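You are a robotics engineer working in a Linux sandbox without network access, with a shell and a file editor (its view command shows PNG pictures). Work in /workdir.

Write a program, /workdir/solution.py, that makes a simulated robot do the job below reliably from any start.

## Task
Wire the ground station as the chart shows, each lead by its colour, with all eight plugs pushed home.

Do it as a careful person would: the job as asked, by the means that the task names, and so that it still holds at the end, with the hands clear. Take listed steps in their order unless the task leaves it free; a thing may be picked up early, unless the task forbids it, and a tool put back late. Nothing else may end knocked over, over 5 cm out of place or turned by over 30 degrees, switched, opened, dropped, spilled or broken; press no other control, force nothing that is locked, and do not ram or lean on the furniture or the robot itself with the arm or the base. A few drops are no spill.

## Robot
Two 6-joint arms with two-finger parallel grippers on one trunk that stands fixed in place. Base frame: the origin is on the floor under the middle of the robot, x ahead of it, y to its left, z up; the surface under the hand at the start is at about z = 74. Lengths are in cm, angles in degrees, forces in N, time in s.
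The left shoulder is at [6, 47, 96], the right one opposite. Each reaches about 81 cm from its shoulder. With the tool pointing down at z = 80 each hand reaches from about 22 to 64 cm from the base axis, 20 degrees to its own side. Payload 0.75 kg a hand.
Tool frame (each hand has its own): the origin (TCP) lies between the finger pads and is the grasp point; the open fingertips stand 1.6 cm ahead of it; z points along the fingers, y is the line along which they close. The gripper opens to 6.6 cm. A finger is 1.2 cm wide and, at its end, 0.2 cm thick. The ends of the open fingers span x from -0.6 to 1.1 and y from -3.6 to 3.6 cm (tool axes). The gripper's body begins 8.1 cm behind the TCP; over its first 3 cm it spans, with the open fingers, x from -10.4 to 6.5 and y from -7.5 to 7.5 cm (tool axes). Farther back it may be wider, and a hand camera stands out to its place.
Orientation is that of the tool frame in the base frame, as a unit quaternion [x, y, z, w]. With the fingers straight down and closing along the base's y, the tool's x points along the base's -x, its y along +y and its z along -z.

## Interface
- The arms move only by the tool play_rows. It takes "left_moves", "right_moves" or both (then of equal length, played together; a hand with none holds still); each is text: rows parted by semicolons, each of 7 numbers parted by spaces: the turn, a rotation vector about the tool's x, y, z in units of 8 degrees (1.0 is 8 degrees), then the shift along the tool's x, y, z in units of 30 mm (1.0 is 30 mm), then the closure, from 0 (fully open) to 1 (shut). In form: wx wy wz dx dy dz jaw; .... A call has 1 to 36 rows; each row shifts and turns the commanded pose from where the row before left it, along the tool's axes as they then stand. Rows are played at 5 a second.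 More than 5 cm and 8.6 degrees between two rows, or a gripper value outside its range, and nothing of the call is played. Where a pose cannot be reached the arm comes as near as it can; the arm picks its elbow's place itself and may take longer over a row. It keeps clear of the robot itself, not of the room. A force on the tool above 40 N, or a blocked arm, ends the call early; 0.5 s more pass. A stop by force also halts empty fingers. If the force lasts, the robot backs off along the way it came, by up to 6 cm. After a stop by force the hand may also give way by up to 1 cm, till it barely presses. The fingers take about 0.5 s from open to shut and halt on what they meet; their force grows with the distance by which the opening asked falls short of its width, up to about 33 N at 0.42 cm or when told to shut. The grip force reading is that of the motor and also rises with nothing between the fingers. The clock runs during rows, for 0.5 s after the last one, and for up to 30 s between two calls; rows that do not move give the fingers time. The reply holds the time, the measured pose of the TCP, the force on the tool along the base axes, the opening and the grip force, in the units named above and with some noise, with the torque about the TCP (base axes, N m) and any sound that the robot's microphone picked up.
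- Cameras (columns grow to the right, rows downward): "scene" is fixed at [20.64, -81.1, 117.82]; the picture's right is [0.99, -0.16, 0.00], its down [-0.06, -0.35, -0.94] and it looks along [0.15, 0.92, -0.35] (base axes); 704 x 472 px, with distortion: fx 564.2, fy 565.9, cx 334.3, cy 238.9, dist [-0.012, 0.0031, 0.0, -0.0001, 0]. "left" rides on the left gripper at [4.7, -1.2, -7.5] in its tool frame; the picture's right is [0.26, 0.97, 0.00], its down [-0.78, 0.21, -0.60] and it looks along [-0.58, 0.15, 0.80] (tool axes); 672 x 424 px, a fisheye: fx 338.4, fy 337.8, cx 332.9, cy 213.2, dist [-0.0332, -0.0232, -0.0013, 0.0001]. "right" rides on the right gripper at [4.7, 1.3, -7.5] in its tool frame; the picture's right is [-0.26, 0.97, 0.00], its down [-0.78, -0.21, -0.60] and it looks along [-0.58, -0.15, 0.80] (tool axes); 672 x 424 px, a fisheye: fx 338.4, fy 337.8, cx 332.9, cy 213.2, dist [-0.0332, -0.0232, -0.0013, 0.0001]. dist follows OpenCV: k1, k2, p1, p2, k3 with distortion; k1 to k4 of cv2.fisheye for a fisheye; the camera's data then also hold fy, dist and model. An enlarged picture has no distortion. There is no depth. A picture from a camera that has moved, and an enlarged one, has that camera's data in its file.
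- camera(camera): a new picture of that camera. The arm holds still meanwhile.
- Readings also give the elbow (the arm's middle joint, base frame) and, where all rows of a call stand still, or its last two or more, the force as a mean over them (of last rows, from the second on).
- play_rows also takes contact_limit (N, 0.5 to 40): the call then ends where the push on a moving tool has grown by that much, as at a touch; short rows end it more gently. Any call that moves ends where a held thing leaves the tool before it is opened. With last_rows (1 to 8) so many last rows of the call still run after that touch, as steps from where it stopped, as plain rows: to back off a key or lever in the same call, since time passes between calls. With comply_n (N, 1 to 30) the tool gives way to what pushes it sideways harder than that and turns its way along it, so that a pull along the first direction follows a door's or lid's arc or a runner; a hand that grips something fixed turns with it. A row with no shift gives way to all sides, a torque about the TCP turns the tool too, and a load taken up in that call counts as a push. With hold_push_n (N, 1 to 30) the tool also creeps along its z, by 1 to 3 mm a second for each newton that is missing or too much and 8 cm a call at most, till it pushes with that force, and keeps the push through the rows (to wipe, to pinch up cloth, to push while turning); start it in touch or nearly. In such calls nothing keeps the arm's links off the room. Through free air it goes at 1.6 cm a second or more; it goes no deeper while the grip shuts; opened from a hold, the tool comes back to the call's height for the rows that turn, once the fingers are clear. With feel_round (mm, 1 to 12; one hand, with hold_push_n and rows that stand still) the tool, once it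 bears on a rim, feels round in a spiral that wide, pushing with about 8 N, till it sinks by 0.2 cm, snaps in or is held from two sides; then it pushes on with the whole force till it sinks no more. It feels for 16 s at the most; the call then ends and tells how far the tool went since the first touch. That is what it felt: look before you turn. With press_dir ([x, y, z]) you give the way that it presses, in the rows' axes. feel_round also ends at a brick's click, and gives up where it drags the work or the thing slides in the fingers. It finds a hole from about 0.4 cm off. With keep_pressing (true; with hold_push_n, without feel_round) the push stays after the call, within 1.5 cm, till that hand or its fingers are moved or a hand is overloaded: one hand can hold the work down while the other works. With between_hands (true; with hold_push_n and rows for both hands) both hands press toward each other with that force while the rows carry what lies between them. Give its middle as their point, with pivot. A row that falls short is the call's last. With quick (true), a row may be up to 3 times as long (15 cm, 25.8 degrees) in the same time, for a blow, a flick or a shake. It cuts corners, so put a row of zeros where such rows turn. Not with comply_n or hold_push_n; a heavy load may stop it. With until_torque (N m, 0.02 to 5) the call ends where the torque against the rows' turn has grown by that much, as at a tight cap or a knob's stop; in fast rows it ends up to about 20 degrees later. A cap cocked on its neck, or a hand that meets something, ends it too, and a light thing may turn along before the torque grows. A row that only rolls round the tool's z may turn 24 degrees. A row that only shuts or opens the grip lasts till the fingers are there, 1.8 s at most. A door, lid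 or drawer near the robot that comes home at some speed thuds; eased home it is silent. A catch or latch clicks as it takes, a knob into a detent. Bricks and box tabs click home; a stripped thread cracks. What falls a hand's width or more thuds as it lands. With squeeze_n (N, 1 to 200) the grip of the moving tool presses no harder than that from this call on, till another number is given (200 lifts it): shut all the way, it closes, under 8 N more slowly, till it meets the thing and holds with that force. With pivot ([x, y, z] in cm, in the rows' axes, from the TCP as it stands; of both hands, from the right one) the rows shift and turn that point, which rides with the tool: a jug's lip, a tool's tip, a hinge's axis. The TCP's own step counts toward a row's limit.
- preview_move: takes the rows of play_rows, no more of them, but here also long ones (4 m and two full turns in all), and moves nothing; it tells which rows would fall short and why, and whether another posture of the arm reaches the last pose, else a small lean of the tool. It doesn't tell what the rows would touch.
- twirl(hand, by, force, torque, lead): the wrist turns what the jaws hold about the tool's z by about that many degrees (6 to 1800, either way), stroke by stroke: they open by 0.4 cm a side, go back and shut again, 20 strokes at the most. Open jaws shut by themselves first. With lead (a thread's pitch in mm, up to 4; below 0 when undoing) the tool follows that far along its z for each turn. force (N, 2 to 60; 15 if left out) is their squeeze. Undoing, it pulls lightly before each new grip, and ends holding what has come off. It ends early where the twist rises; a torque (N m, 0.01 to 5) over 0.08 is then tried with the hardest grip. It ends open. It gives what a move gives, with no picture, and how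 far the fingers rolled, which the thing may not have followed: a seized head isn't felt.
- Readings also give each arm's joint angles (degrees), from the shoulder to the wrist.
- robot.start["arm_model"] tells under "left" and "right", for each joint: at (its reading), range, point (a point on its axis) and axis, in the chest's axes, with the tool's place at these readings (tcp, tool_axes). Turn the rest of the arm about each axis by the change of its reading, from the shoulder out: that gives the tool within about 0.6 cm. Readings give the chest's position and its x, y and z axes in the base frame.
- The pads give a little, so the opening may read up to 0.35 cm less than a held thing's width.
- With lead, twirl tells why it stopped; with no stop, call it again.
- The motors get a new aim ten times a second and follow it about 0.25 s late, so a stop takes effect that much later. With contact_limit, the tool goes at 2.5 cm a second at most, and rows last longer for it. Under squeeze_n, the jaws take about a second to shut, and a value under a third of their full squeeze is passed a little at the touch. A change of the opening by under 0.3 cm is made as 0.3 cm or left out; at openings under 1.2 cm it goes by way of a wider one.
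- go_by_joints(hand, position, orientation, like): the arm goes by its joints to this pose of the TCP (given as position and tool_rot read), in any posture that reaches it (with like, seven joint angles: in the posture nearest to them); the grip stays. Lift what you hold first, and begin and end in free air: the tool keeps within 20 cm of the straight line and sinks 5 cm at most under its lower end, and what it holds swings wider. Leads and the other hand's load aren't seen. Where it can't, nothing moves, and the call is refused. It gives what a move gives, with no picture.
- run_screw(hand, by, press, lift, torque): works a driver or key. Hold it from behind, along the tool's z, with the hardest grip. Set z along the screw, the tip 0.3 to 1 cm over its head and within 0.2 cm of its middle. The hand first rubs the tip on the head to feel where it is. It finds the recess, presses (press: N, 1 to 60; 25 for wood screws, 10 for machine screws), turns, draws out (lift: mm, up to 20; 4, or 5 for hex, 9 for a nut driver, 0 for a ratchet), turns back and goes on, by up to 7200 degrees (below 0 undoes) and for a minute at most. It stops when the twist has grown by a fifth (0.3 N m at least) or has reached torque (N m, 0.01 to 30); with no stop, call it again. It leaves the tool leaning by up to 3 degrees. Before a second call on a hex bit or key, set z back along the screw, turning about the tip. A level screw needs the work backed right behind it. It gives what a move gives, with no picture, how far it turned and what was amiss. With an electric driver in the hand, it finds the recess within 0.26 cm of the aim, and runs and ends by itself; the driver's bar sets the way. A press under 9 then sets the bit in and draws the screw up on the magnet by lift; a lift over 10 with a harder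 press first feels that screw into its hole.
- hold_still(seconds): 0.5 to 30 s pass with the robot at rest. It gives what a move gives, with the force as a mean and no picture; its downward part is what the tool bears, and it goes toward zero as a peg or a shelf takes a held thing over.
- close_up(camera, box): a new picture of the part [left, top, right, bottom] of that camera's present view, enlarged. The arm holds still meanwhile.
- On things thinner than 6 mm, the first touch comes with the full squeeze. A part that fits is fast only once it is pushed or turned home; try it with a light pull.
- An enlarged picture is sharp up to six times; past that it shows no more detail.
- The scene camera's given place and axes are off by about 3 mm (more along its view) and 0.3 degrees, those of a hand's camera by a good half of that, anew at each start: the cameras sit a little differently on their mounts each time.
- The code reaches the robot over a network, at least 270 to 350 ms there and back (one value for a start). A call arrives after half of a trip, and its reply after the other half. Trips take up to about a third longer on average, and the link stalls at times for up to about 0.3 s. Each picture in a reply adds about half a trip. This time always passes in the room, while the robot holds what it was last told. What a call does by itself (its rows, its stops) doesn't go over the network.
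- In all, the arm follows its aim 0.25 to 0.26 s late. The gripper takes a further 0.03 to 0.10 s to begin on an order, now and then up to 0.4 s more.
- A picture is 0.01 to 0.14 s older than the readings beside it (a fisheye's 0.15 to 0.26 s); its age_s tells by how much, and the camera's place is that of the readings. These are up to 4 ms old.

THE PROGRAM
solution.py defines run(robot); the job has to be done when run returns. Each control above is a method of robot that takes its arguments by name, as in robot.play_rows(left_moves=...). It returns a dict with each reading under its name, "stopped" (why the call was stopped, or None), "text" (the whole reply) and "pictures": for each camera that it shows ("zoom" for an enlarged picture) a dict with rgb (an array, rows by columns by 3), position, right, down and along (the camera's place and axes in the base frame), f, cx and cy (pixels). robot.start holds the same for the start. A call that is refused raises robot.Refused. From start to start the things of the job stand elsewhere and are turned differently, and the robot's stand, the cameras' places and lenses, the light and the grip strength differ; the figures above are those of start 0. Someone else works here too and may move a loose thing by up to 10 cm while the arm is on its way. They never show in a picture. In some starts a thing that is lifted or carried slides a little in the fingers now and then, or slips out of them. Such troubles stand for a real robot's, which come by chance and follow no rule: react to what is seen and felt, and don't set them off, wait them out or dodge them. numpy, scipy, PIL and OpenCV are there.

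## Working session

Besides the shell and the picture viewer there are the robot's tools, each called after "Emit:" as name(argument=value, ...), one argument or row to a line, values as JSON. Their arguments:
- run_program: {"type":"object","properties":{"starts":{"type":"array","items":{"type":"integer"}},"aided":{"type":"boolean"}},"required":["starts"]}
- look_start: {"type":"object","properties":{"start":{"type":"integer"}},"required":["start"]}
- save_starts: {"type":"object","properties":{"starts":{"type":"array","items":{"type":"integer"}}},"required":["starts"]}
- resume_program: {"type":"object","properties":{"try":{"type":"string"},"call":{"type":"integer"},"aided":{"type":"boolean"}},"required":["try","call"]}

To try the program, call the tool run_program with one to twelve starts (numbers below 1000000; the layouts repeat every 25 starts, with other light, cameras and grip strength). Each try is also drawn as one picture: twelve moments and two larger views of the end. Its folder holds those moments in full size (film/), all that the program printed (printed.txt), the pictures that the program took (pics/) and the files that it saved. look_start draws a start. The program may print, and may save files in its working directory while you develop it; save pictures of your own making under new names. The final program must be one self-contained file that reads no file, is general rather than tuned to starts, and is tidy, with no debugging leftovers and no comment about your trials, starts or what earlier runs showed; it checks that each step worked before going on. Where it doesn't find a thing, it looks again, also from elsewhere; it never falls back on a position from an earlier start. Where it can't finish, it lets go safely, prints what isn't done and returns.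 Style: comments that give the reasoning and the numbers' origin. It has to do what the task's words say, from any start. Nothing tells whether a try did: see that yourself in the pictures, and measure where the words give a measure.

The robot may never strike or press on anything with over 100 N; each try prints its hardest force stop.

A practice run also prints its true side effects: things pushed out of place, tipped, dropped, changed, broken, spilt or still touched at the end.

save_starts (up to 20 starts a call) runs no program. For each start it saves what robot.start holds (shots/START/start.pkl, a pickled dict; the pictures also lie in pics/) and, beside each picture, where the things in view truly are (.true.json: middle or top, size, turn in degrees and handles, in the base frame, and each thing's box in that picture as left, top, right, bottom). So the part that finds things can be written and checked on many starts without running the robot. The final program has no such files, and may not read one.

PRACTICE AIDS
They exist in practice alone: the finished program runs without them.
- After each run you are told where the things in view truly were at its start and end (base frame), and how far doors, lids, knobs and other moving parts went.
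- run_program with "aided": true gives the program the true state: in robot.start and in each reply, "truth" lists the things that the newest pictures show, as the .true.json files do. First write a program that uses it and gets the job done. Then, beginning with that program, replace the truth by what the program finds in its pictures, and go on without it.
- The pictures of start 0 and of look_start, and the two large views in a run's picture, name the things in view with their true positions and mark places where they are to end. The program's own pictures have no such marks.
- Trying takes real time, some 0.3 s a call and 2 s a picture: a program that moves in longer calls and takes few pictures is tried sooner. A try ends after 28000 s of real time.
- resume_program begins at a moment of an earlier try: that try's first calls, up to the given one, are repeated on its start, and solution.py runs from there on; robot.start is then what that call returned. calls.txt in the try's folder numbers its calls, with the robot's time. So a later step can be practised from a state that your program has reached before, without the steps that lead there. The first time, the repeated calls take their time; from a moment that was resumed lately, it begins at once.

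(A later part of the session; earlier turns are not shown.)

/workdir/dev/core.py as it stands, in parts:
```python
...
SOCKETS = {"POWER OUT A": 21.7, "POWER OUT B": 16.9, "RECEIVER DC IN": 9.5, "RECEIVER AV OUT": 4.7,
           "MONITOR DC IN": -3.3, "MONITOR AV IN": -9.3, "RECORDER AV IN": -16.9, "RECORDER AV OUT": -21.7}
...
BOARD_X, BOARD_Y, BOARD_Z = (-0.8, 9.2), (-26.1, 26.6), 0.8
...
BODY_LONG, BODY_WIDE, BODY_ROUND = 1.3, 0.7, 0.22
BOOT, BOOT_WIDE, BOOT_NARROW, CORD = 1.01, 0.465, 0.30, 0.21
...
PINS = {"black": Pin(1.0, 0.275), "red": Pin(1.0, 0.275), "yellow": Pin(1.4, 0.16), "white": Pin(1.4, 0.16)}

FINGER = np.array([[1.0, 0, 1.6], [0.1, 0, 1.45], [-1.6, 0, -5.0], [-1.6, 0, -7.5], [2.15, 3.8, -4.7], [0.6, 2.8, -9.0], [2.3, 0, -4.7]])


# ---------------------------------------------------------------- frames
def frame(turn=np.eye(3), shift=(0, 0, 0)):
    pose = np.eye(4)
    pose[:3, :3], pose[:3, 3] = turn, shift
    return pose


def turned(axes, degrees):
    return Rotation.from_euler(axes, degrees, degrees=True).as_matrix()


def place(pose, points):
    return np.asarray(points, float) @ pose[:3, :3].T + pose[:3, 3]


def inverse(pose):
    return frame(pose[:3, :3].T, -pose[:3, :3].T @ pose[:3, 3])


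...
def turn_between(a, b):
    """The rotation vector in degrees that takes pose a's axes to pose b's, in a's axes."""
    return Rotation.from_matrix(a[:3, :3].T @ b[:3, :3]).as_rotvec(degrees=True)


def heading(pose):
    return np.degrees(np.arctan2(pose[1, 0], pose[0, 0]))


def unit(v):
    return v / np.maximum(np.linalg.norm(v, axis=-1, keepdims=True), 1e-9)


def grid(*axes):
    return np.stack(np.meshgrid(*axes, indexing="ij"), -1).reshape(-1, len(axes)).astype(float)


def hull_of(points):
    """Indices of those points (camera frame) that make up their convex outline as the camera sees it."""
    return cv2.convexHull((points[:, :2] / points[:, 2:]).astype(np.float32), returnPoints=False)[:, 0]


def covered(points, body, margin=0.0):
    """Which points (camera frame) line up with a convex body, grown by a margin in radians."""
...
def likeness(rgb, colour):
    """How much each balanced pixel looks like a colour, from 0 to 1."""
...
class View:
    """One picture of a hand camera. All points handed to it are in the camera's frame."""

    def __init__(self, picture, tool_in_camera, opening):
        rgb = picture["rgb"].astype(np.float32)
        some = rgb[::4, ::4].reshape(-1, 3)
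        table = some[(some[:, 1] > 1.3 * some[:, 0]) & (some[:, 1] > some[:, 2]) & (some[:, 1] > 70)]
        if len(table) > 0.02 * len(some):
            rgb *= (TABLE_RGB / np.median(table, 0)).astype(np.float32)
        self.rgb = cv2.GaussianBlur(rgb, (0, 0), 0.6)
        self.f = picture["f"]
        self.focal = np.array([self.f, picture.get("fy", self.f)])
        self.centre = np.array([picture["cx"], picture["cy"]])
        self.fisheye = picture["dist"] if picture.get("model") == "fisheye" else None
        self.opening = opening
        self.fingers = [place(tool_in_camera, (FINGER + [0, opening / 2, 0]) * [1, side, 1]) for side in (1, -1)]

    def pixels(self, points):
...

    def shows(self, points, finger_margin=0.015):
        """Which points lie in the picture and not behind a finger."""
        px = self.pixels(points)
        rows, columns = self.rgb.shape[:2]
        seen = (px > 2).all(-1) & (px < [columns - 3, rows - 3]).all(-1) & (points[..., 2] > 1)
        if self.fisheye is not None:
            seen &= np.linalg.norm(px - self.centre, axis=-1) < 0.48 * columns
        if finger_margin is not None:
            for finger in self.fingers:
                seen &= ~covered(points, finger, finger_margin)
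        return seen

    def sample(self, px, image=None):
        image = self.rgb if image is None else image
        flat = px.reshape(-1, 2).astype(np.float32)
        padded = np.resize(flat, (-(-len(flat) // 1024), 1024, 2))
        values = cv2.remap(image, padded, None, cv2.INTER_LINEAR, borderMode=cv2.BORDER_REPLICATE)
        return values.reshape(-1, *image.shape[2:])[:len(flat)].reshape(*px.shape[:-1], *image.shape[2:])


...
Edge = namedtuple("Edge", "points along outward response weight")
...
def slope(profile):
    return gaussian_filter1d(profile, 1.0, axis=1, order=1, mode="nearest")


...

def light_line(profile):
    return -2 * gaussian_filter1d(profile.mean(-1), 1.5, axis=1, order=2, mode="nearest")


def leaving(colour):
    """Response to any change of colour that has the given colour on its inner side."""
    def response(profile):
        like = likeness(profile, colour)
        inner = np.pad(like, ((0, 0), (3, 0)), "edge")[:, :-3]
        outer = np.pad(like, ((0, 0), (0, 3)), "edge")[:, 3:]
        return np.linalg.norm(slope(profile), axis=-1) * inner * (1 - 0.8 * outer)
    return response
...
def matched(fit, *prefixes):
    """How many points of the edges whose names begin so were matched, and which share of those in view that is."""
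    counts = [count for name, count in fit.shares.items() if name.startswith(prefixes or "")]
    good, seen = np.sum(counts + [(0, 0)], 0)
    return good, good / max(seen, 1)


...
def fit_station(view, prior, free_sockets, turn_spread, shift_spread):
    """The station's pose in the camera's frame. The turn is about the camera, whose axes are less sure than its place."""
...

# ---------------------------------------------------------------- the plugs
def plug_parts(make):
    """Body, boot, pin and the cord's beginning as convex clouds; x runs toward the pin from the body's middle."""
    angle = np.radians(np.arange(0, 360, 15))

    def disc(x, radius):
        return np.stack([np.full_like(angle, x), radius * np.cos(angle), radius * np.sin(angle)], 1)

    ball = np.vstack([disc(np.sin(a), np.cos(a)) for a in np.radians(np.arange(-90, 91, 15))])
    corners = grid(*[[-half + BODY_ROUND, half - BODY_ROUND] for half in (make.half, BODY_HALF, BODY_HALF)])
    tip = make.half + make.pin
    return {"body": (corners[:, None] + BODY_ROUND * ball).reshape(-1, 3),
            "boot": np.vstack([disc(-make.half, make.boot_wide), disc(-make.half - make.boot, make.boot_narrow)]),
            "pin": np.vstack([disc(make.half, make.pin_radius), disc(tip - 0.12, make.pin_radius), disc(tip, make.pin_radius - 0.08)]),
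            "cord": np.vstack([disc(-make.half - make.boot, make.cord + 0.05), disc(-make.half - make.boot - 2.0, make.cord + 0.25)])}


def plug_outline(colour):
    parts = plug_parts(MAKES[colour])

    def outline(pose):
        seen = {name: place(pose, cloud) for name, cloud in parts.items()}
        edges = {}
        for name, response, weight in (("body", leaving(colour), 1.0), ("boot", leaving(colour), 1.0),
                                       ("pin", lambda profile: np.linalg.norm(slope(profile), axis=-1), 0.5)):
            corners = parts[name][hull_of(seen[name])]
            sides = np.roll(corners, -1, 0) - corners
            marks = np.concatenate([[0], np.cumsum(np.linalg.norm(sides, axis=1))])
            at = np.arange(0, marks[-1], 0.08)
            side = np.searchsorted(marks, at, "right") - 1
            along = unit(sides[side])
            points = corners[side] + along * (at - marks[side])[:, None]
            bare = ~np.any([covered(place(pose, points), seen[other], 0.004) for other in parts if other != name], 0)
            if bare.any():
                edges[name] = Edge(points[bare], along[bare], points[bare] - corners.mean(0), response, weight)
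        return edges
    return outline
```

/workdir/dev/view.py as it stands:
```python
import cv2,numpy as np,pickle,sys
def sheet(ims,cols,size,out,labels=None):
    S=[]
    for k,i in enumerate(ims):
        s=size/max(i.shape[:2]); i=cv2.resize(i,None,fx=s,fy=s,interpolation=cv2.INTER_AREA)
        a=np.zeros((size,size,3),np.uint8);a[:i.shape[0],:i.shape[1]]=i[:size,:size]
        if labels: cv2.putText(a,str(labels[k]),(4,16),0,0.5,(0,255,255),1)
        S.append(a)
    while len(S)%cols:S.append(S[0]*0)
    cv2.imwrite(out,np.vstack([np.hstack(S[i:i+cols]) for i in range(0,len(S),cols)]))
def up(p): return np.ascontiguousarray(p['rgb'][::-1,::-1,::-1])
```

View /workdir/pics/a.png

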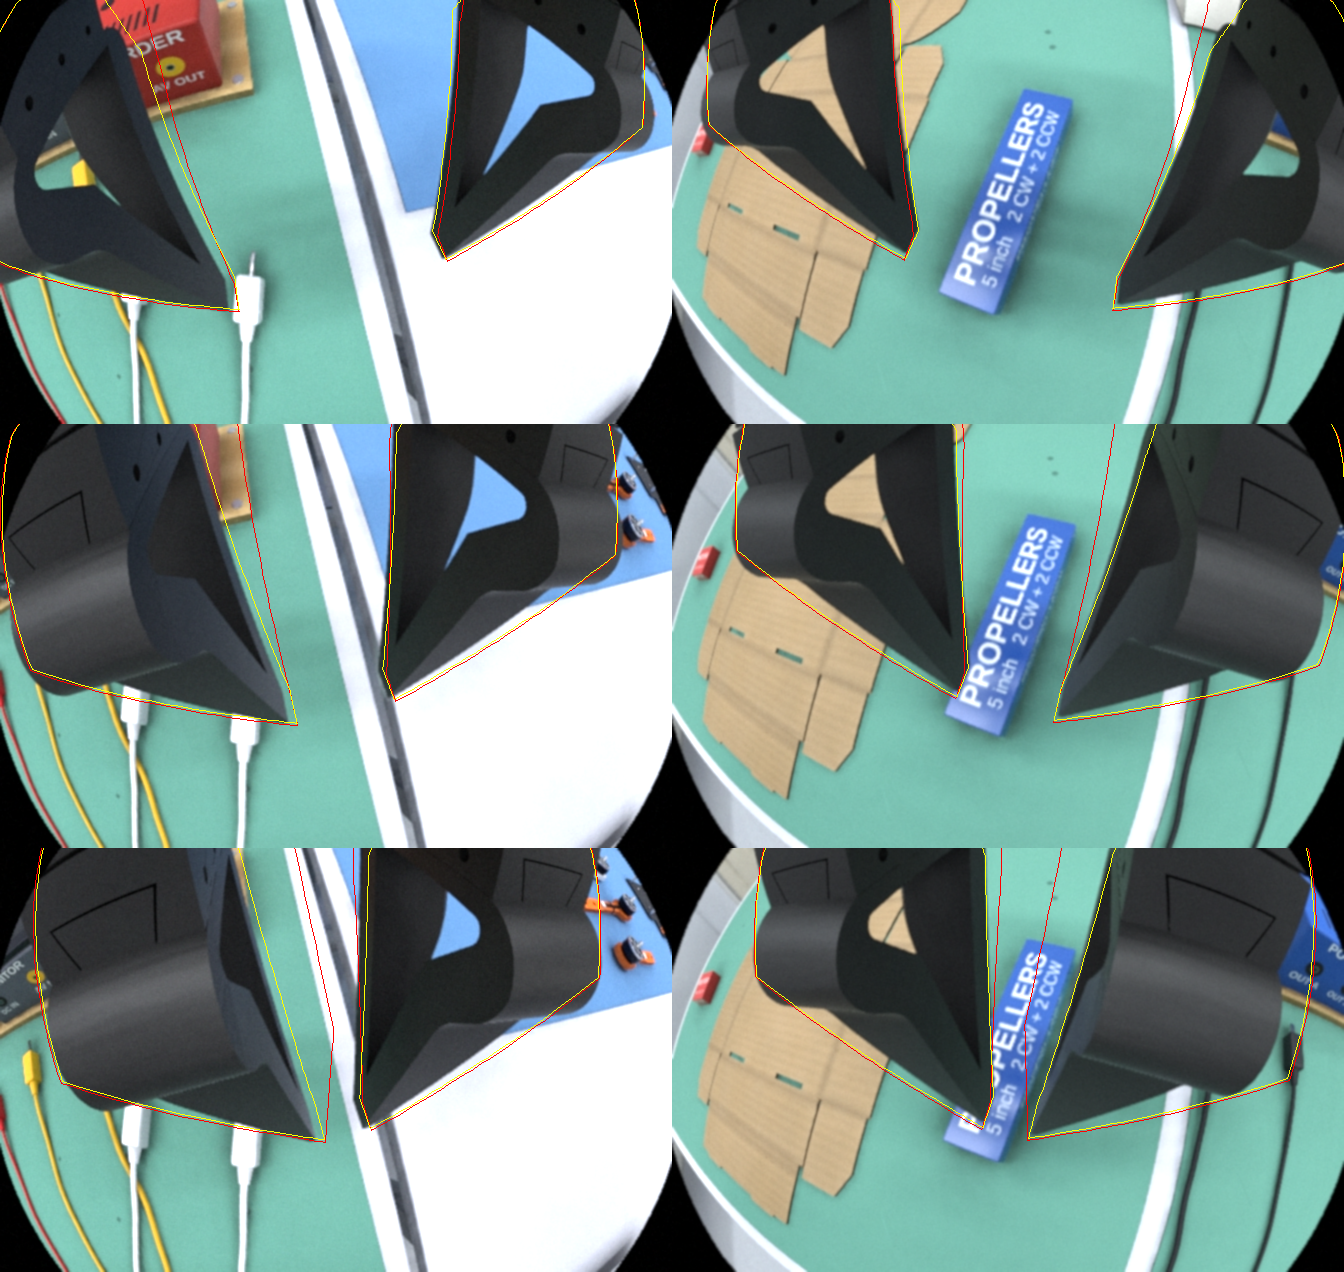

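```bash
cd /workdir && python - <<'E'
s=open('dev/core.py').read()
a=s.index('FINGER = np.array');b=s.index('# ---------------------------------------------------------------- frames')
s=s[:a]+'''FINGER = np.array([[0.95, 0, 1.65], [-0.2, 0, 1.65], [-3.4, 1.0, -4.7], [-1.8, 0.9, -6.9], [-5.1, 6.0, -7.1], [2.2, 3.8, -4.7],
                   [2.5, 3.0, -5.0], [-3.6, 1.6, -3.4], [0.6, 2.8, -9.0]])


'''+s[b:]
s=s.replace('''    """One picture of a hand camera. All points handed to it are in the camera's frame."""

    def __init__(self, picture, tool_in_camera, opening):''','''    """One picture, with the convex bodies that block its sight. All points are in the camera's frame."""

    def __init__(self, picture, blockers=()):''')
s=s.replace('''        self.opening = opening
        self.fingers = [place(tool_in_camera, (FINGER + [0, opening / 2, 0]) * [1, side, 1]) for side in (1, -1)]
''','''        self.blockers = [body for body in blockers if body[:, 2].min() > 0.1]
''')
s=s.replace('''            for finger in self.fingers:
                seen &= ~covered(points, finger, finger_margin)''','''            for body in self.blockers:
                seen &= ~covered(points, body, finger_margin)''').replace('finger_margin','margin').replace("not behind a finger","not behind a blocker")
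s=s.replace('''        self.blockers = [body for body in blockers if body[:, 2].min() > 0.1]
''','''        # What reaches behind the lens is out of the picture; pressed forward, it leaves the outline in view as it is.
        self.blockers = [np.maximum(body, [-np.inf, -np.inf, 0.1]) for body in blockers if body[:, 2].max() > 1]
''')
a=s.index('# ---------------------------------------------------------------- the plugs')
s=s[:a]+'''# ---------------------------------------------------------------- the plugs
def disc(x, radius):
    angle = np.radians(np.arange(0, 360, 15))
    return np.stack([np.full_like(angle, x), radius * np.cos(angle), radius * np.sin(angle)], 1)


def plug_parts(colour):
    """Body, boot, pin and the cord's beginning as convex clouds; x runs toward the pin from the body's middle."""
    ball = np.vstack([disc(np.sin(a), np.cos(a)) for a in np.radians(np.arange(-90, 91, 15))])
    corners = grid(*[[BODY_ROUND - half, half - BODY_ROUND] for half in (BODY_LONG, BODY_WIDE, BODY_WIDE)])
    tip, radius, tail = BODY_LONG + PINS[colour].length, PINS[colour].radius, -BODY_LONG - BOOT
    return {"body": (corners[:, None] + BODY_ROUND * ball).reshape(-1, 3),
            "boot": np.vstack([disc(-BODY_LONG, BOOT_WIDE), disc(tail, BOOT_NARROW)]),
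            "pin": np.vstack([disc(BODY_LONG, radius), disc(tip - 0.12, radius), disc(tip, radius - 0.08)]),
            "cord": np.vstack([disc(tail, CORD), disc(tail - 1.2, CORD + 0.05)])}


def plug_outline(colour):
    parts = plug_parts(colour)

    def outline(pose):
        seen = {name: place(pose, cloud) for name, cloud in parts.items()}
        edges = {}
        for name, response, weight in (("body", leaving(colour), 1.0), ("boot", leaving(colour), 1.0), ("pin", any_change, 0.3)):
            corners = parts[name][hull_of(seen[name])]
            sides = np.roll(corners, -1, 0) - corners
            marks = np.concatenate([[0], np.cumsum(np.linalg.norm(sides, axis=1))])
            at = np.arange(0, marks[-1], 0.08)
            side = np.searchsorted(marks, at, "right") - 1
            along = unit(sides[side])
            points = corners[side] + along * (at - marks[side])[:, None]
            bare = ~np.any([covered(place(pose, points), seen[other], 0.004) for other in parts if other != name], 0)
            if bare.any():
                edges[name] = Edge(points[bare], along[bare], points[bare] - corners.mean(0), response, weight)
        return edges
    return outline


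def lying(x, y, yaw):
    return frame(turned("z", yaw), [x, y, BODY_WIDE])


class TableMap:
    """A picture laid flat onto the plane through the axes of lying plugs (station frame)."""
    CELL = 0.1

    def __init__(self, view, camera, low, high):
        self.low, self.eye = np.array(low, float), camera[:3, 3]
        xs, ys = (np.arange(a, b, self.CELL) for a, b in zip(low, high))
        points = grid(xs, ys, [BODY_WIDE]).reshape(len(xs), len(ys), 3)
        local = place(inverse(camera), points)
        self.rgb = view.sample(view.pixels(local))
        self.seen = view.shows(local) & ((points[..., 0] < -0.2) | (np.abs(points[..., 1]) > BOARD_Y[1]))

    def cells(self, points):
        """Row and column at which the picture has these points."""
        flat = self.eye[:2] + (points[..., :2] - self.eye[:2]) * (self.eye[2] - BODY_WIDE) / (self.eye[2] - points[..., 2:])
        return (flat - self.low) / self.CELL

    def stencil(self, parts, pose, corner, size):
        """Weights that sum to +1 over the plug's colour and to -1 over a band round it."""
        masks = {}
        for name, cloud in parts.items():
            masks[name] = np.zeros((size, size), np.uint8)
            hull = cv2.convexHull((self.cells(place(pose, cloud)) - corner)[:, ::-1].astype(np.float32))
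            cv2.fillConvexPoly(masks[name], np.round(hull * 16).astype(np.int32), 1, shift=4)
        plug = masks["body"] | masks["boot"] | masks["cord"]
        inside = cv2.erode(plug, None) * (2.0 - masks["body"])
        band = cv2.dilate(masks["body"] | masks["boot"], None, iterations=5) > (plug | masks["pin"])
        return (inside / inside.sum() - band / band.sum()).astype(np.float32)

    def plugs(self, colour):
        """The plugs of a colour as (score, pose), best first. A plug is a patch wider than any cord."""
        like = likeness(self.rgb, colour).astype(np.float32)
        width = cv2.distanceTransform(((like > 0.4) & self.seen).astype(np.uint8), cv2.DIST_L2, 5) * self.CELL
        width = cv2.GaussianBlur(width, (0, 0), 2)
        peaks = np.argwhere((width == maximum_filter(width, 21)) & (width > 0.36) & (width < 1.3))
        reach, play = 42, 12
        like = np.pad(np.where(self.seen, like, np.float32(0.3)), reach + play, constant_values=0.3)
        parts = {name: cloud[::5] for name, cloud in plug_parts(colour).items()}
        finds = []
        for peak in peaks[np.argsort(np.abs(width[tuple(peaks.T)] - 0.7))][:20]:
            patch = like[peak[0]:, peak[1]:][:2 * (reach + play) + 1, :2 * (reach + play) + 1]

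            def best_at(yaw):
                pose = lying(*(self.low + peak * self.CELL), yaw)
                scores = cv2.matchTemplate(patch, self.stencil(parts, pose, peak - reach, 2 * reach + 1), cv2.TM_CCORR)
                shift = (np.array(np.unravel_index(scores.argmax(), scores.shape)) - play) * self.CELL
                return float(scores.max()), lying(*(pose[:2, 3] + shift), yaw)

            score, pose = max(map(best_at, range(-180, 180, 15)), key=lambda find: find[0])
            if score > 0.4:
                finds.append(max(map(best_at, heading(pose) + np.arange(-9, 10, 3)), key=lambda find: find[0]))
        kept = []
        for score, pose in sorted(finds, key=lambda find: -find[0]):
            if all(apart(pose, other) > 1.3 for _, other in kept):
                kept.append((score, pose))
        return kept
'''
s=s.replace('''def light_line(''','''def any_change(profile):
    return np.linalg.norm(slope(profile), axis=-1)


def light_line(''').replace("return np.linalg.norm(slope(profile), axis=-1) * inner","return any_change(profile) * inner")
s=s.replace('''def unit(v)''','''def apart(a, b):
    return np.linalg.norm(a[:3, 3] - b[:3, 3])


def pose_of_camera(picture):
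    return frame(Rotation.from_matrix(np.array([picture[axis] for axis in ("right", "down", "along")]).T).as_matrix(), picture["position"])


def unit(v)''')
open('dev/core.py','w').write(s)
E
cat > dev/tl.py <<'E'
import sys,pickle,glob,time;sys.path.insert(0,'/workdir/dev')
import numpy as np,cv2
from view import sheet,up
import core
from core import *
np.set_printoptions(precision=2,suppress=True,linewidth=220)
def tool_of(r,h): return frame(Rotation.from_quat(r[h+'_tool_rot']).as_matrix(),r[h+'_position'])
def mkview(p):
    h=p['hand'];C=pose_of_camera(p);T=inverse(C)@tool_of(p['read'],h);w=p['read'][h+'_width']
    return View(p,[place(T,(FINGER+[0,w/2,0])*[1,s,1]) for s in(1,-1)]),C,T
def rv(P): return Rotation.from_matrix(P[:3,:3]).as_rotvec(degrees=True)
E
cat > dev/t_find.py <<'E'
from tl import *
ST=pickle.load(open('dev/stations.pkl','rb'));ims=[]
for d in sorted(glob.glob('runs/006_start*')):
    s=int(d.split('start')[1]);L=pickle.load(open(d+'/log.pkl','rb'));S=frame(turned('z',heading(ST[s])),[*ST[s][:2,3],74])
    for p in L:
        if p['tag']=='finger':continue
        v,C,T=mkview(p);t0=time.time()
        f=fit_station(v,inverse(C)@S,SOCKETS,3,1.0);cam=inverse(f.pose);X=S@cam
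        print(s,p['hand'],p['tag'],'dR',rv(X@inverse(C)),'dp',X[:3,3]-C[:3,3],np.array([*matched(f,'ring'),*matched(f,'board')]),end=' ')
        m=TableMap(v,cam,(-30,-36),(4,36))
        tr=[inverse(S)@frame(turned('z',t['yaw']+90),t['centre'])@frame(shift=[(0.8-t['size'][2]+3.4)/2,0,0]) for t in p['truth'] if 'plug' in t['name']]
        im=np.clip(m.rgb[...,::-1]*np.where(m.seen,1,0.3)[...,None],0,255).astype(np.uint8)
        for c in PINS:
            for sc,P in m.plugs(c):
                t=min(tr,key=lambda t:apart(t,P)) if tr else np.eye(4)
                print(f'{c[0]}{sc:.2f}'+(f'({apart(t,P):.1f},{turn_between(t,P)[2]:.0f})' if apart(t,P)<2 else '(X)'),end=' ')
                a,b=m.cells(place(P,[[0,0,0],[3,0,0]]))[:,::-1].astype(int);cv2.arrowedLine(im,tuple(a),tuple(b),(255,0,255),1)
        print(round(time.time()-t0,1));ims.append(im[::-1,::-1])
cv2.imwrite('pics/a.png',np.vstack([np.hstack(ims[i:i+2]) for i in (4,6,28,30)]))
E
python dev/t_find.py
```

```text
0 right station dR [-1.05  2.26 -0.84] dp [ 1.48 -0.75  0.02] [244.     1.    97.     0.99] y0.92(0.4,-2) w0.56(X) w0.55(X) w0.54(X) w0.51(X) w0.50(X) w0.47(X) 0.7
0 right down dR [0.5  4.23 1.02] dp [ 1.56 -0.4   0.31] [129.     1.    44.     0.98] r0.94(0.4,-1) r0.60(0.6,2) y0.93(0.4,-2) y0.68(0.3,1) w0.96(0.5,-1) w0.59(X) w0.58(X) w0.58(X) 0.7
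0 left station dR [-0.11 -2.08  1.81] dp [ 0.7  -0.37 -0.21] [216.     0.99  70.     1.  ] b0.88(0.2,0) b0.86(0.3,0) w0.72(X) w0.64(X) 0.7
0 left down dR [ 2.43 -0.53  1.76] dp [ 0.51  0.33 -0.12] [78.    0.97 42.    0.98] b0.89(0.3,0) r0.98(0.2,-1) r0.97(0.2,-1) y0.85(0.3,-2) y0.41(0.3,118) w0.66(X) w0.66(X) w0.63(X) w0.63(X) 0.5
14 right station dR [ 0.07 -0.41  2.39] dp [0.22 0.84 0.03] [280.     1.   115.     0.98] w0.96(0.8,0) w0.59(1.5,24) w0.58(X) w0.56(X) w0.53(X) w0.50(X) w0.49(X) w0.49(X) w0.47(X) w0.47(X) w0.45(X) w0.44(X) w0.43(X) w0.42(X) w0.41(X) 0.6
14 right down dR [ 1.49 -0.47  2.22] dp [0.65 0.3  0.04] [120.   1.  40.   1.] b0.88(0.8,3) r0.98(0.7,25) r0.55(1.3,-89) y0.93(0.6,0) y0.93(0.7,-1) w0.49(X) w0.48(X) w0.48(X) w0.48(X) 0.8
14 left station dR [ 0.39 -7.17 -6.16] dp [-0.83 -1.19  0.03] [272.     0.99  66.     0.99] w0.68(X) 0.7
14 left down dR [ 2.94 -6.58 -3.4 ] dp [-0.21 -0.16 -0.94] [76.    0.95 31.    1.  ] b0.96(0.7,0) b0.95(0.8,0) r0.98(0.6,25) r0.94(0.6,-86) y0.78(0.5,-3) w0.68(X) w0.68(X) w0.68(X) w0.67(X) w0.66(X) w0.64(X) 0.8
18 right station dR [2.62 0.99 0.56] dp [-1.69  0.48 -0.87] [250.     1.   115.     0.98] b0.48(X) b0.47(X) b0.47(X) b0.46(X) b0.46(X) b0.46(X) b0.46(X) b0.46(X) b0.45(X) r0.98(1.2,-1) r0.94(1.1,2) y0.95(1.2,2) y0.94(1.1,-1) w0.59(X) w0.57(X) w0.56(X) 1.2
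18 right down dR [ 3.22  0.45 -0.78] dp [-0.77  0.81 -0.08] [120.   1.  50.   1.] b0.96(1.0,3) b0.96(0.9,-0) r0.99(1.1,2) y0.98(1.1,2) y0.94(1.0,-1) w0.84(1.0,1) w0.56(X) w0.43(X) 0.5
18 left station dR [-1.12  4.22  2.69] dp [-0.96  1.5  -0.64] [164.     0.98  79.     0.93] b0.50(X) b0.50(X) b0.49(X) b0.48(X) b0.48(X) b0.47(X) b0.46(X) b0.46(X) r0.97(1.4,-1) r0.84(1.4,2) y0.87(1.3,-1) w0.78(X) w0.74(X) w0.74(X) w0.73(X) w0.73(X) 1.0
18 left down dR [-4.05  4.18  1.72] dp [-0.63  0.76  0.75] [77.    0.96 24.    0.8 ] b0.95(0.8,-0) b0.58(X) w0.72(X) w0.69(X) w0.69(X) w0.69(X) w0.68(X) w0.68(X) 0.7
22 right station dR [ 4.58  1.66 -1.34] dp [-0.33  0.05  0.14] [278.     0.99 108.     0.92] b0.44(X) r0.96(0.5,0) r0.69(0.5,6) w0.60(X) w0.48(X) w0.47(X) w0.47(X) 0.7
22 right down dR [ 3.03  0.47 -3.45] dp [0.72 0.01 0.11] [118.     0.98  39.     0.95] b0.90(0.6,1) b0.89(0.6,1) b0.47(X) r0.96(0.5,0) y0.84(0.5,2) w0.61(X) w0.57(X) w0.54(X) w0.47(X) w0.47(X) w0.46(X) w0.45(X) w0.43(X) 0.6
22 left station dR [-0.4   1.59  0.67] dp [ 0.19 -0.25  0.07] [180.     0.99  63.     0.82] b0.47(X) r0.68(0.3,-9) r0.58(0.4,177) w0.73(X) 0.7
22 left down dR [-0.23  2.57  0.78] dp [ 0.54 -0.76  0.57] [38.    0.88 18.    0.75] b0.99(0.5,1) y0.60(0.4,4) y0.56(0.4,5) w0.70(X) w0.69(X) w0.69(X) 0.7
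5 right station dR [-2.61 -2.2   2.18] dp [ 0.69  0.2  -0.24] [279.     1.    98.     0.94] w0.51(X) w0.47(X) w0.46(X) w0.44(X) w0.42(X) w0.42(X) 0.6
5 right down dR [-2.55 -0.37  2.65] dp [ 0.56 -0.18 -0.34] [120.     1.    40.     0.98] y0.79(0.1,0) y0.76(0.1,0) w0.97(0.1,1) w0.96(0.1,-2) w0.63(X) w0.57(X) w0.56(X) w0.53(X) w0.50(X) w0.48(X) 0.7
5 left station dR [ 1.95  1.08 -3.11] dp [ 0.1   0.77 -0.07] [252.     0.99  96.     0.96] r0.96(0.0,1) r0.71(0.0,-2) w0.65(X) w0.65(X) 0.7
5 left down dR [-2.43  1.98 -4.5 ] dp [0.45 1.05 0.58] [78.    0.97 45.    0.98] b0.96(0.0,0) b0.88(0.2,0) r0.97(0.1,1) y0.92(0.2,0) y0.92(0.2,0) w0.89(0.7,1) w0.70(X) w0.69(X) w0.67(X) w0.66(X) w0.65(X) 0.4
6 right station dR [ 2.37 -1.33  1.  ] dp [-0.85  1.17 -0.61] [280.     1.   116.     0.99] b0.47(X) b0.46(X) b0.45(X) b0.45(X) b0.45(X) b0.44(X) b0.44(X) b0.43(X) b0.43(X) r0.87(0.2,2) r0.70(0.2,14) w0.64(0.6,179) w0.55(X) w0.53(X) w0.52(X) w0.51(X) w0.49(X) 1.0
6 right down dR [ 0.89 -2.05 -1.08] dp [-0.08  0.84 -0.46] [120.   1.  45.   1.] y0.71(0.4,0) y0.71(0.3,-2) w0.99(0.6,-1) w0.98(0.5,-1) w0.63(X) w0.62(X) w0.61(X) w0.60(X) w0.60(X) w0.57(X) w0.54(X) 0.7
6 left station dR [-0.81 -0.15  0.39] dp [-0.23  0.46 -0.24] [280.     1.   116.     0.99] b0.86(0.3,-1) b0.49(X) b0.48(X) b0.47(X) b0.46(X) b0.46(X) b0.46(X) b0.46(X) b0.46(X) b0.45(X) b0.41(X) r0.92(0.5,2) r0.92(0.4,2) w0.61(X) w0.58(X) 1.0
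6 left down dR [-0.36  0.71  0.77] dp [0.36 0.43 0.09] [119.     0.99  56.     1.  ] b0.95(0.4,0) b0.66(0.2,-4) r0.93(0.4,-1) r0.91(0.4,2) y0.63(0.5,0) w0.61(X) w0.60(X) 0.7
7 right station dR [ 0.42 -0.5   1.74] dp [-0.49  0.17 -0.5 ] [280.     1.   116.     0.99] b0.48(X) b0.47(X) b0.46(X) b0.44(X) r0.98(0.2,-2) r0.46(0.3,2) y0.95(0.1,0) y0.91(0.2,0) w0.61(X) w0.58(X) w0.57(X) 0.8
7 right down dR [ 1.85 -0.17  1.17] dp [0.45 0.06 0.11] [117.     0.97  50.     1.  ] b0.89(0.2,-1) b0.46(X) b0.42(0.2,-2) r0.99(0.3,1) y0.96(0.2,0) y0.88(0.2,0) w0.56(X) w0.53(X) w0.46(X) w0.43(X) w0.43(X) w0.43(X) 0.7
7 left station dR [ 0.85 -4.54 -0.04] dp [-0.01 -0.66 -0.92] [198.     0.99  79.     0.92] b0.48(X) b0.47(X) b0.46(X) b0.44(X) b0.43(X) y0.90(0.4,-3) w0.73(X) w0.73(X) w0.72(X) 0.8
7 left down dR [ 2.15 -2.21  0.38] dp [ 0.74  0.29 -0.89] [39.    0.97 23.    1.  ] b0.97(0.4,-1) b0.66(X) r0.76(0.2,-1) r0.66(0.3,1) w0.73(X) w0.72(X) w0.71(X) w0.70(X) 0.7
9 right station dR [ 2.61  1.74 -1.8 ] dp [-0.42  0.67  0.02] [277.     0.99 114.     0.97] y0.94(1.0,-1) w0.59(X) w0.55(X) 0.7
9 right down dR [ 1.84  2.21 -2.3 ] dp [0.41 0.84 0.32] [115.     0.96  42.     1.  ] b0.96(0.8,-1) b0.95(0.9,-1) b0.44(X) r0.97(0.9,-1) r0.97(0.8,-1) y0.95(0.8,-2) y0.75(0.9,2) w0.57(X) w0.51(X) w0.45(X) w0.45(X) w0.44(X) w0.43(X) 0.8
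9 left station dR [-0.24 -0.25  1.17] dp [-0.47  0.64 -0.45] [159.     0.99  68.     0.92] w0.71(X) 0.6
9 left down dR [0.91 0.63 1.87] dp [-0.4   0.45  0.02] [39.    0.97 16.    0.73] b0.96(0.9,-1) b0.96(0.9,-1) r0.95(0.9,2) r0.94(0.9,-1) w0.76(X) w0.73(X) w0.70(X) w0.69(X) 0.7
```

View /workdir/pics/a.png

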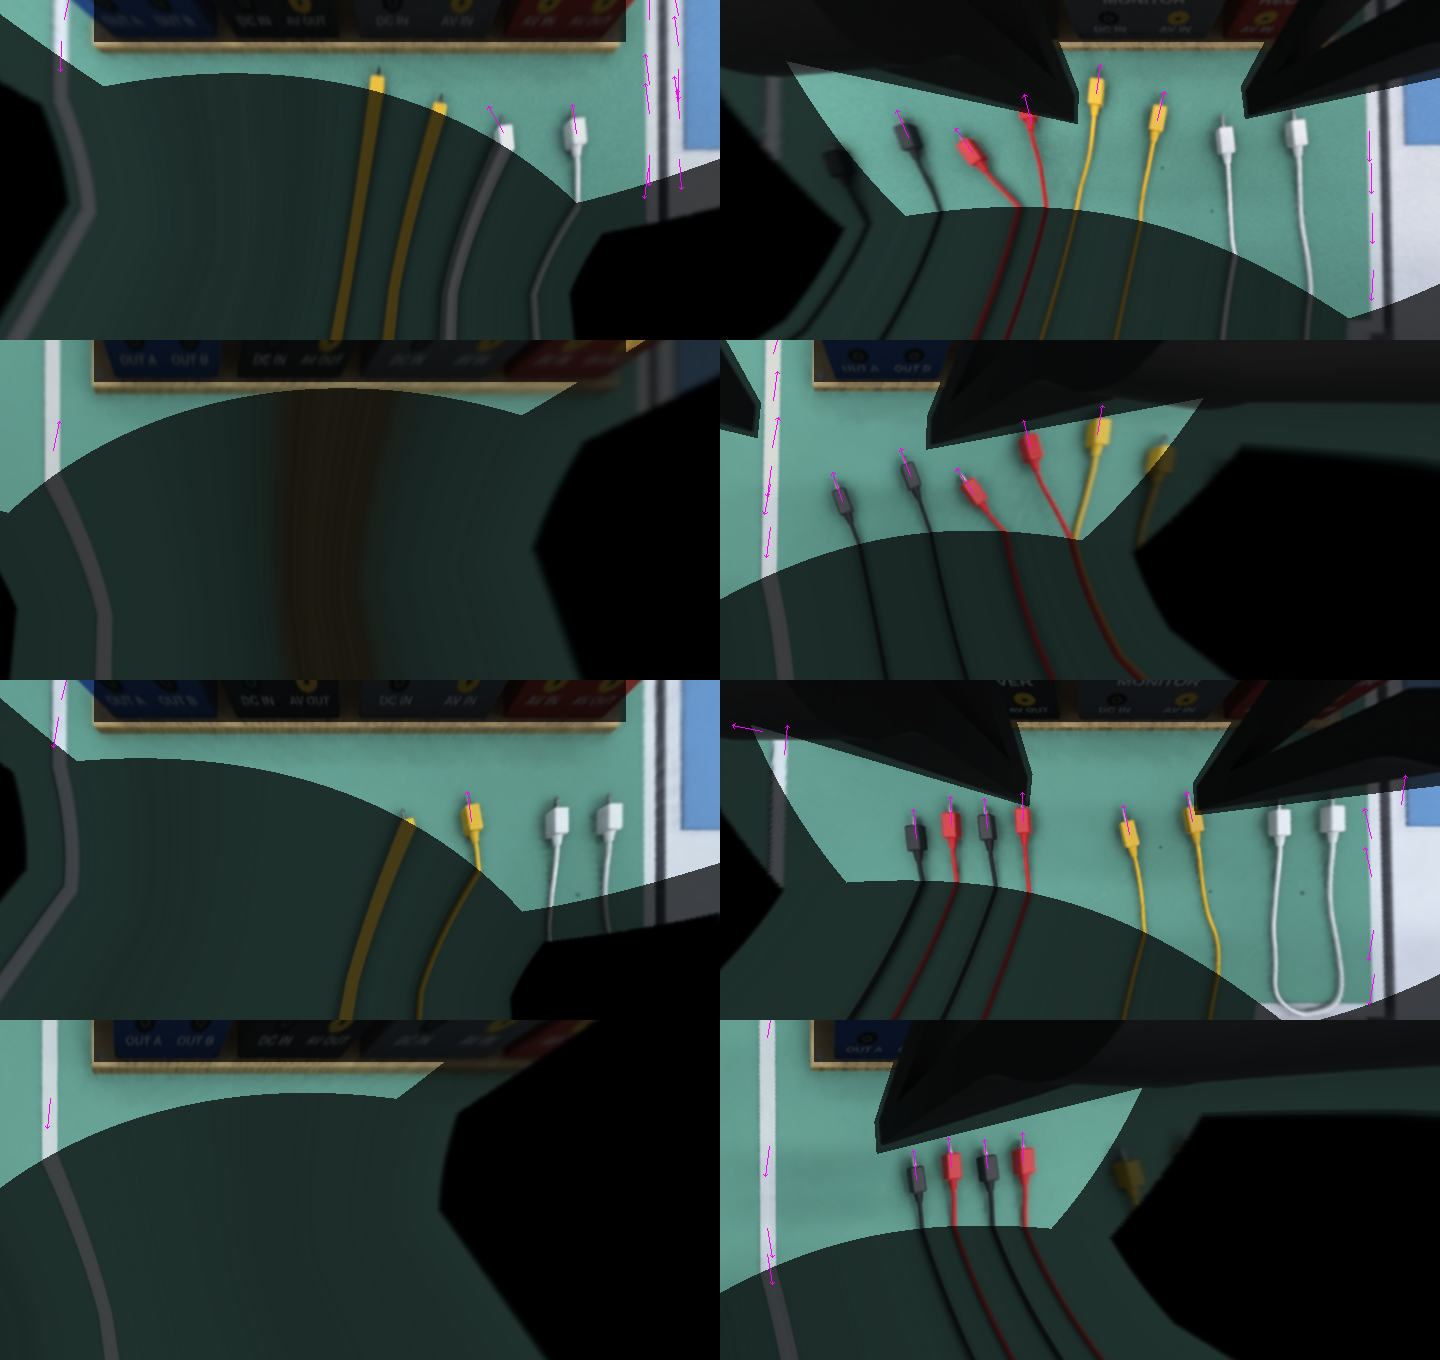

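```bash
cd /workdir && python - <<'E'
s=open('dev/core.py').read()
a=s.index('    def stencil(');b=s.index('    def plugs(')
s=s[:a]+'''    def stencil(self, parts, pose, corner, size):
        """Weights that sum to 1 over the plug and to -0.5 over each of three zones round it, which must lack its
        colour: beside the body, ahead of it and beside the boot. The last two tell a plug from a line of tape."""
        masks = {}
        for name, cloud in parts.items():
            masks[name] = np.zeros((size, size), np.uint8)
            hull = cv2.convexHull((self.cells(place(pose, cloud)) - corner)[:, ::-1].astype(np.float32))
            cv2.fillConvexPoly(masks[name], np.round(hull * 16).astype(np.int32), 1, shift=4)
        plug = masks["body"] | masks["boot"] | masks["cord"]
        inside = cv2.erode(plug, None) * (2.0 - masks["body"])
        bare = cv2.dilate(plug | masks["pin"], None) == 0
        zones = (bare & (masks[name] > 0) for name in ("beside", "ahead", "behind"))
        return (inside / inside.sum() - sum(0.5 * zone / max(zone.sum(), 1) for zone in zones)).astype(np.float32)

'''+s[b:]
s=s.replace('''        parts = {name: cloud[::5] for name, cloud in plug_parts(colour).items()}
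''','''        parts = {name: cloud[::5] for name, cloud in plug_parts(colour).items()}
        parts.update(beside=grid([-1.3, 1.3], [-1.3, 1.3], [-0.7, 0.7]), ahead=grid([1.3, 2.6], [-0.7, 0.7], [-0.7, 0.7]),
                     behind=grid([-3.5, -1.3], [-0.8, 0.8], [-0.3, 0.3]))
''').replace("[:20]:","[:40]:").replace("reach, play = 42, 12","reach, play = 45, 10")
s+='''

# ---------------------------------------------------------------- an arm
class Stopped(Exception):
    """A move ended early."""


def twist_between(a, b):
    """The shift (cm) and turn (radians) that take pose a to pose b, in the axes that both are given in."""
    return np.concatenate([b[:3, 3] - a[:3, 3], Rotation.from_matrix(b[:3, :3] @ a[:3, :3].T).as_rotvec()])


def twisted(pose, twist):
    return frame(cv2.Rodrigues(twist[3:])[0] @ pose[:3, :3], pose[:3, 3] + twist[:3])


def rows_between(a, b, closure, step):
    """Rows for a straight move, each no longer than step (cm) and turning no more than 3 degrees for each of its cm."""
    turn, shift = turn_between(a, b), a[:3, :3].T @ (b[:3, 3] - a[:3, 3])
    count = int(np.ceil(max(np.linalg.norm(shift) / step, np.linalg.norm(turn) / (3 * step), 1)))
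    return [[*turn / count / 8, *cv2.Rodrigues(np.radians(turn) * k / count)[0].T @ shift / count / 3, closure] for k in range(count)]


class Arm:
    """One arm, moved in the station's frame. Its readings are put right by what its camera sees of the station."""
    JOINTS = [0, 1, 3, 4, 5, 6]
    LAG = np.radians([0.25, 0.7, 0.4])

    def __init__(self, robot, side, station):
        self.robot, self.side, self.sign = robot, side, 1 if side == "left" else -1
        self.base = inverse(station)
        self.model = {key: np.array(value) for key, value in robot.start["arm_model"][side].items()}
        self.chest = self.base @ frame(np.array(robot.start["chest axes"]).T, robot.start["chest position"])
        self.note(robot.start)
        self.mount = inverse(self.read) @ self.base @ pose_of_camera(robot.start["pictures"][side])
        self.command, self.lag, self.closure = self.read, np.zeros(3), 0.0
        self.error = np.zeros(6)

    def note(self, reply):
        self.reply = reply
        self.read = self.base @ frame(Rotation.from_quat(reply[f"{self.side}_tool_rot"]).as_matrix(), reply[f"{self.side}_position"])
        self.joints = np.array(reply[f"{self.side}_joint angles"], float)
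        self.opening = reply[f"{self.side}_width"]
        self.force = self.base[:3, :3] @ reply[f"{self.side}_ft_force"]

    @property
    def pose(self):
        return twisted(self.read, self.error)

    @property
    def camera(self):
        return self.pose @ self.mount

    def place_camera(self, camera):
        self.error = twist_between(self.read, camera @ inverse(self.mount))

    def forward(self, joints):
        """The tool's pose as it would be read at these joint angles, and its twist for a radian of each joint."""
        chain, axes, points = self.chest, [], []
        for k in self.JOINTS:
            axis, point = self.model["axis"][k], self.model["point"][k]
            axes.append(chain[:3, :3] @ axis)
            points.append(place(chain, point))
            turn = cv2.Rodrigues(unit(axis) * np.radians(joints[k] - self.model["at"][k]))[0]
            chain = chain @ frame(turn, point - turn @ point)
        tool = chain @ frame(self.model["tool_axes"].T, self.model["tcp"])
        return tool, np.hstack([np.cross(axes, tool[:3, 3] - points), axes]).T

    def solve(self, aim, joints):
        """The joint angles next to the given ones that bring the reading to aim, or None."""
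        joints, weights = joints.copy(), np.array([1, 1, 1, 20, 20, 20])
        for _ in range(40):
            tool, twists = self.forward(joints)
            miss, twists = weights * twist_between(tool, aim), weights[:, None] * twists
            if np.linalg.norm(miss) < 0.05:
                return joints
            change = np.degrees(twists.T @ np.linalg.solve(twists @ twists.T + 0.5 * np.eye(6), miss))
            joints[self.JOINTS] += change * min(1, 20 / np.abs(change).max())
            joints = np.clip(joints, *self.model["range"].T)
        return None

    def play(self, rows, **options):
        for first in range(0, len(rows), 36):
            text = ";".join(" ".join(f"{value:.5f}" for value in row) for row in rows[first:first + 36])
            self.note(self.robot.play_rows(**{f"{self.side}_moves": text}, **options))
            if self.reply["stopped"]:
                self.command, self.lag = self.read, np.zeros(3)
                return False
        return True

    def still(self, count):
        return [[0, 0, 0, 0, 0, 0, self.closure]] * count

    def move(self, *goals, step=2.0, opening=None, free=True, **options):
        """Take the tool through the goals; tells whether it got there unhindered. Each big joint trails its command by
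        its friction, so the command leads it by that much in the way it is to go."""
        if opening is not None:
            self.closure = 1 - opening / 6.6
        rows, at, joints = [], self.read, self.joints
        for goal in goals:
            aim = twisted(goal, -self.error)
            reached = self.solve(aim, joints)
            joints = joints if reached is None else reached
            twists = self.forward(joints)[1]
            travel = np.linalg.lstsq(twists, twist_between(at, aim), rcond=None)[0][:3]
            moving = np.abs(travel) > np.radians(0.08)
            self.lag = np.where(moving, self.LAG * np.sign(travel), self.lag)
            for end in (at, aim):
                command = twisted(end, twists[:, :3] @ self.lag)
                rows += rows_between(self.command, command, self.closure, step if end is aim else 2.0)
                self.command = command
            at = aim
        done = self.play(rows + self.still(1), **options)
        if done and free:
            # The command can't be read back; where a joint has just run freely, it is known to lie one lag ahead.
            twists = self.forward(self.joints)[1]
            reckoned = np.linalg.lstsq(twists, twist_between(self.read, self.command), rcond=None)[0][:3]
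            self.lag = np.where(np.abs(travel) > np.radians(0.25), self.lag, np.clip(reckoned, -self.LAG, self.LAG))
            self.command = twisted(self.read, twists[:, :3] @ self.lag)
        return done

    def set_opening(self, opening):
        self.closure = 1 - opening / 6.6
        self.play(self.still(5))

    def look(self, blockers=(), close_on=None):
        """A view from the hand's camera; with close_on (points in the station's frame), enlarged round them."""
        to_camera = inverse(self.camera)
        fingers = [place(self.pose, (FINGER + [0, self.opening / 2, 0]) * [1, side, 1]) for side in (1, -1)]
        blockers = [place(to_camera, body) for body in (*fingers, *blockers)]
        if close_on is None:
            return View(self.robot.camera(camera=self.side)["pictures"][self.side], blockers)
        whole = View(self.robot.start["pictures"][self.side])
        px, size = whole.pixels(place(to_camera, close_on)), np.array(whole.rgb.shape[1::-1])
        half = np.clip(np.ptp(px, axis=0).max() / 2 + 15, 56, 150)
        middle = np.clip((px.min(0) + px.max(0)) / 2, half, size - half)
        box = [int(value) for value in (*(middle - half), *(middle + half))]
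        return View(self.robot.close_up(camera=self.side, box=box)["pictures"]["zoom"], blockers)
'''
open('dev/core.py','w').write(s)
E
sed -i 's/print(s,p.*/print(s,end=" ")/' dev/t_find.py; python dev/t_find.py | head -32 | cut -c1-150
```

```text
0 y0.89(0.4,-2) 1.1
0 r0.94(0.4,-1) r0.50(0.1,2) y0.93(0.4,-2) y0.68(0.1,-2) w1.00(0.5,-1) 1.1
0 b0.88(0.2,0) b0.85(0.3,0) w0.55(X) w0.51(X) w0.49(X) w0.46(X) 1.3
0 b0.89(0.3,0) r0.98(0.2,-1) r0.96(0.2,-1) y0.82(0.3,-2) w0.48(X) w0.42(X) 0.5
14 w0.99(0.8,-3) w0.57(1.5,24) w0.45(X) w0.41(X) 0.7
14 b0.90(0.8,3) r0.99(0.7,25) r0.44(1.3,-89) y0.93(0.6,0) y0.93(0.7,-1) w1.00(0.6,0) w0.98(0.6,0) w0.41(X) 0.9
14 w0.55(X) w0.46(X) 1.2
14 b0.96(0.7,0) b0.96(0.8,0) r0.98(0.6,25) r0.84(0.6,-86) y0.68(0.5,-3) w0.46(X) w0.44(X) w0.43(X) w0.43(X) w0.42(X) w0.41(X) w0.41(X) 1.0
18 b0.42(X) r0.98(1.2,-1) r0.90(1.1,2) y0.95(1.2,2) y0.94(1.1,-1) w0.47(X) 1.8
18 b0.98(0.9,-0) b0.97(0.9,-0) r0.99(1.1,2) y0.98(1.1,2) y0.94(1.0,-1) w0.82(0.9,-2) w0.44(X) w0.44(X) 0.5
18 r0.97(1.4,-1) r0.78(1.4,2) y0.87(1.3,-1) w0.61(X) w0.61(X) w0.48(X) w0.45(X) w0.44(X) w0.44(X) w0.43(X) 1.6
18 b0.96(0.9,3) b0.47(X) w0.56(X) w0.48(X) w0.46(X) w0.46(X) w0.45(X) w0.45(X) w0.45(X) w0.45(X) 1.2
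22 r0.89(0.5,0) r0.61(0.6,6) w0.45(X) 1.1
22 b0.90(0.6,1) b0.81(0.6,1) b0.45(X) r0.94(0.6,0) y0.85(0.4,2) w0.52(X) w0.48(X) w0.43(X) w0.42(X) 0.7
22 r0.56(0.3,-6) r0.51(0.3,-9) w0.62(X) w0.50(X) w0.44(X) 1.4
22 b0.99(0.5,1) y0.59(0.4,7) y0.56(0.4,5) w0.59(X) w0.48(X) w0.46(X) w0.46(X) w0.45(X) w0.44(X) 1.4
5 1.0
5 y0.80(0.1,0) y0.76(0.1,0) w1.00(0.1,-2) w1.00(0.2,-2) 0.7
5 r0.84(0.0,1) r0.64(0.0,1) w0.52(X) w0.45(X) 1.3
5 b0.97(0.0,0) b0.88(0.2,0) r0.96(0.3,-2) y0.87(0.3,0) y0.83(0.3,0) w0.99(0.8,-2) w0.52(X) w0.50(X) w0.40(X) 0.5
6 r0.88(0.2,2) r0.64(0.3,14) w0.57(0.7,-1) 1.5
6 y0.71(0.4,0) y0.71(0.3,-2) w1.00(0.5,-1) w1.00(0.6,-1) w0.43(X) 1.2
6 b0.86(0.2,-1) r0.92(0.5,2) r0.92(0.4,2) w0.45(X) 1.6
6 b0.95(0.4,0) b0.68(0.3,-4) r0.93(0.4,-1) r0.91(0.4,2) y0.58(0.6,0) 1.2
7 r0.97(0.3,-2) y0.95(0.1,0) y0.91(0.2,0) w0.47(X) 1.4
7 b0.81(0.2,-1) r0.99(0.3,1) y0.96(0.2,0) y0.86(0.2,0) w1.00(0.4,-1) w0.83(0.3,-1) w0.44(X) 1.1
7 y0.89(0.4,-3) w0.45(X) w0.44(X) 1.4
7 b0.94(0.3,-4) b0.58(X) r0.66(0.2,-1) r0.57(0.3,1) w0.59(X) w0.57(X) w0.48(X) w0.47(X) w0.47(X) 1.3
9 y0.94(1.0,-1) w0.48(X) 1.2
9 b0.97(0.8,-1) b0.97(0.8,-1) r0.97(0.8,-1) r0.86(0.9,-1) y0.96(0.9,1) y0.73(1.0,2) w0.48(X) 1.2
9 w0.47(X) w0.46(X) w0.44(X) 1.3
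9 b0.97(0.9,-1) b0.97(0.9,-1) r0.95(0.9,2) r0.94(0.9,-1) w0.60(X) w0.57(X) w0.46(X) w0.46(X) w0.45(X) 1.4
```

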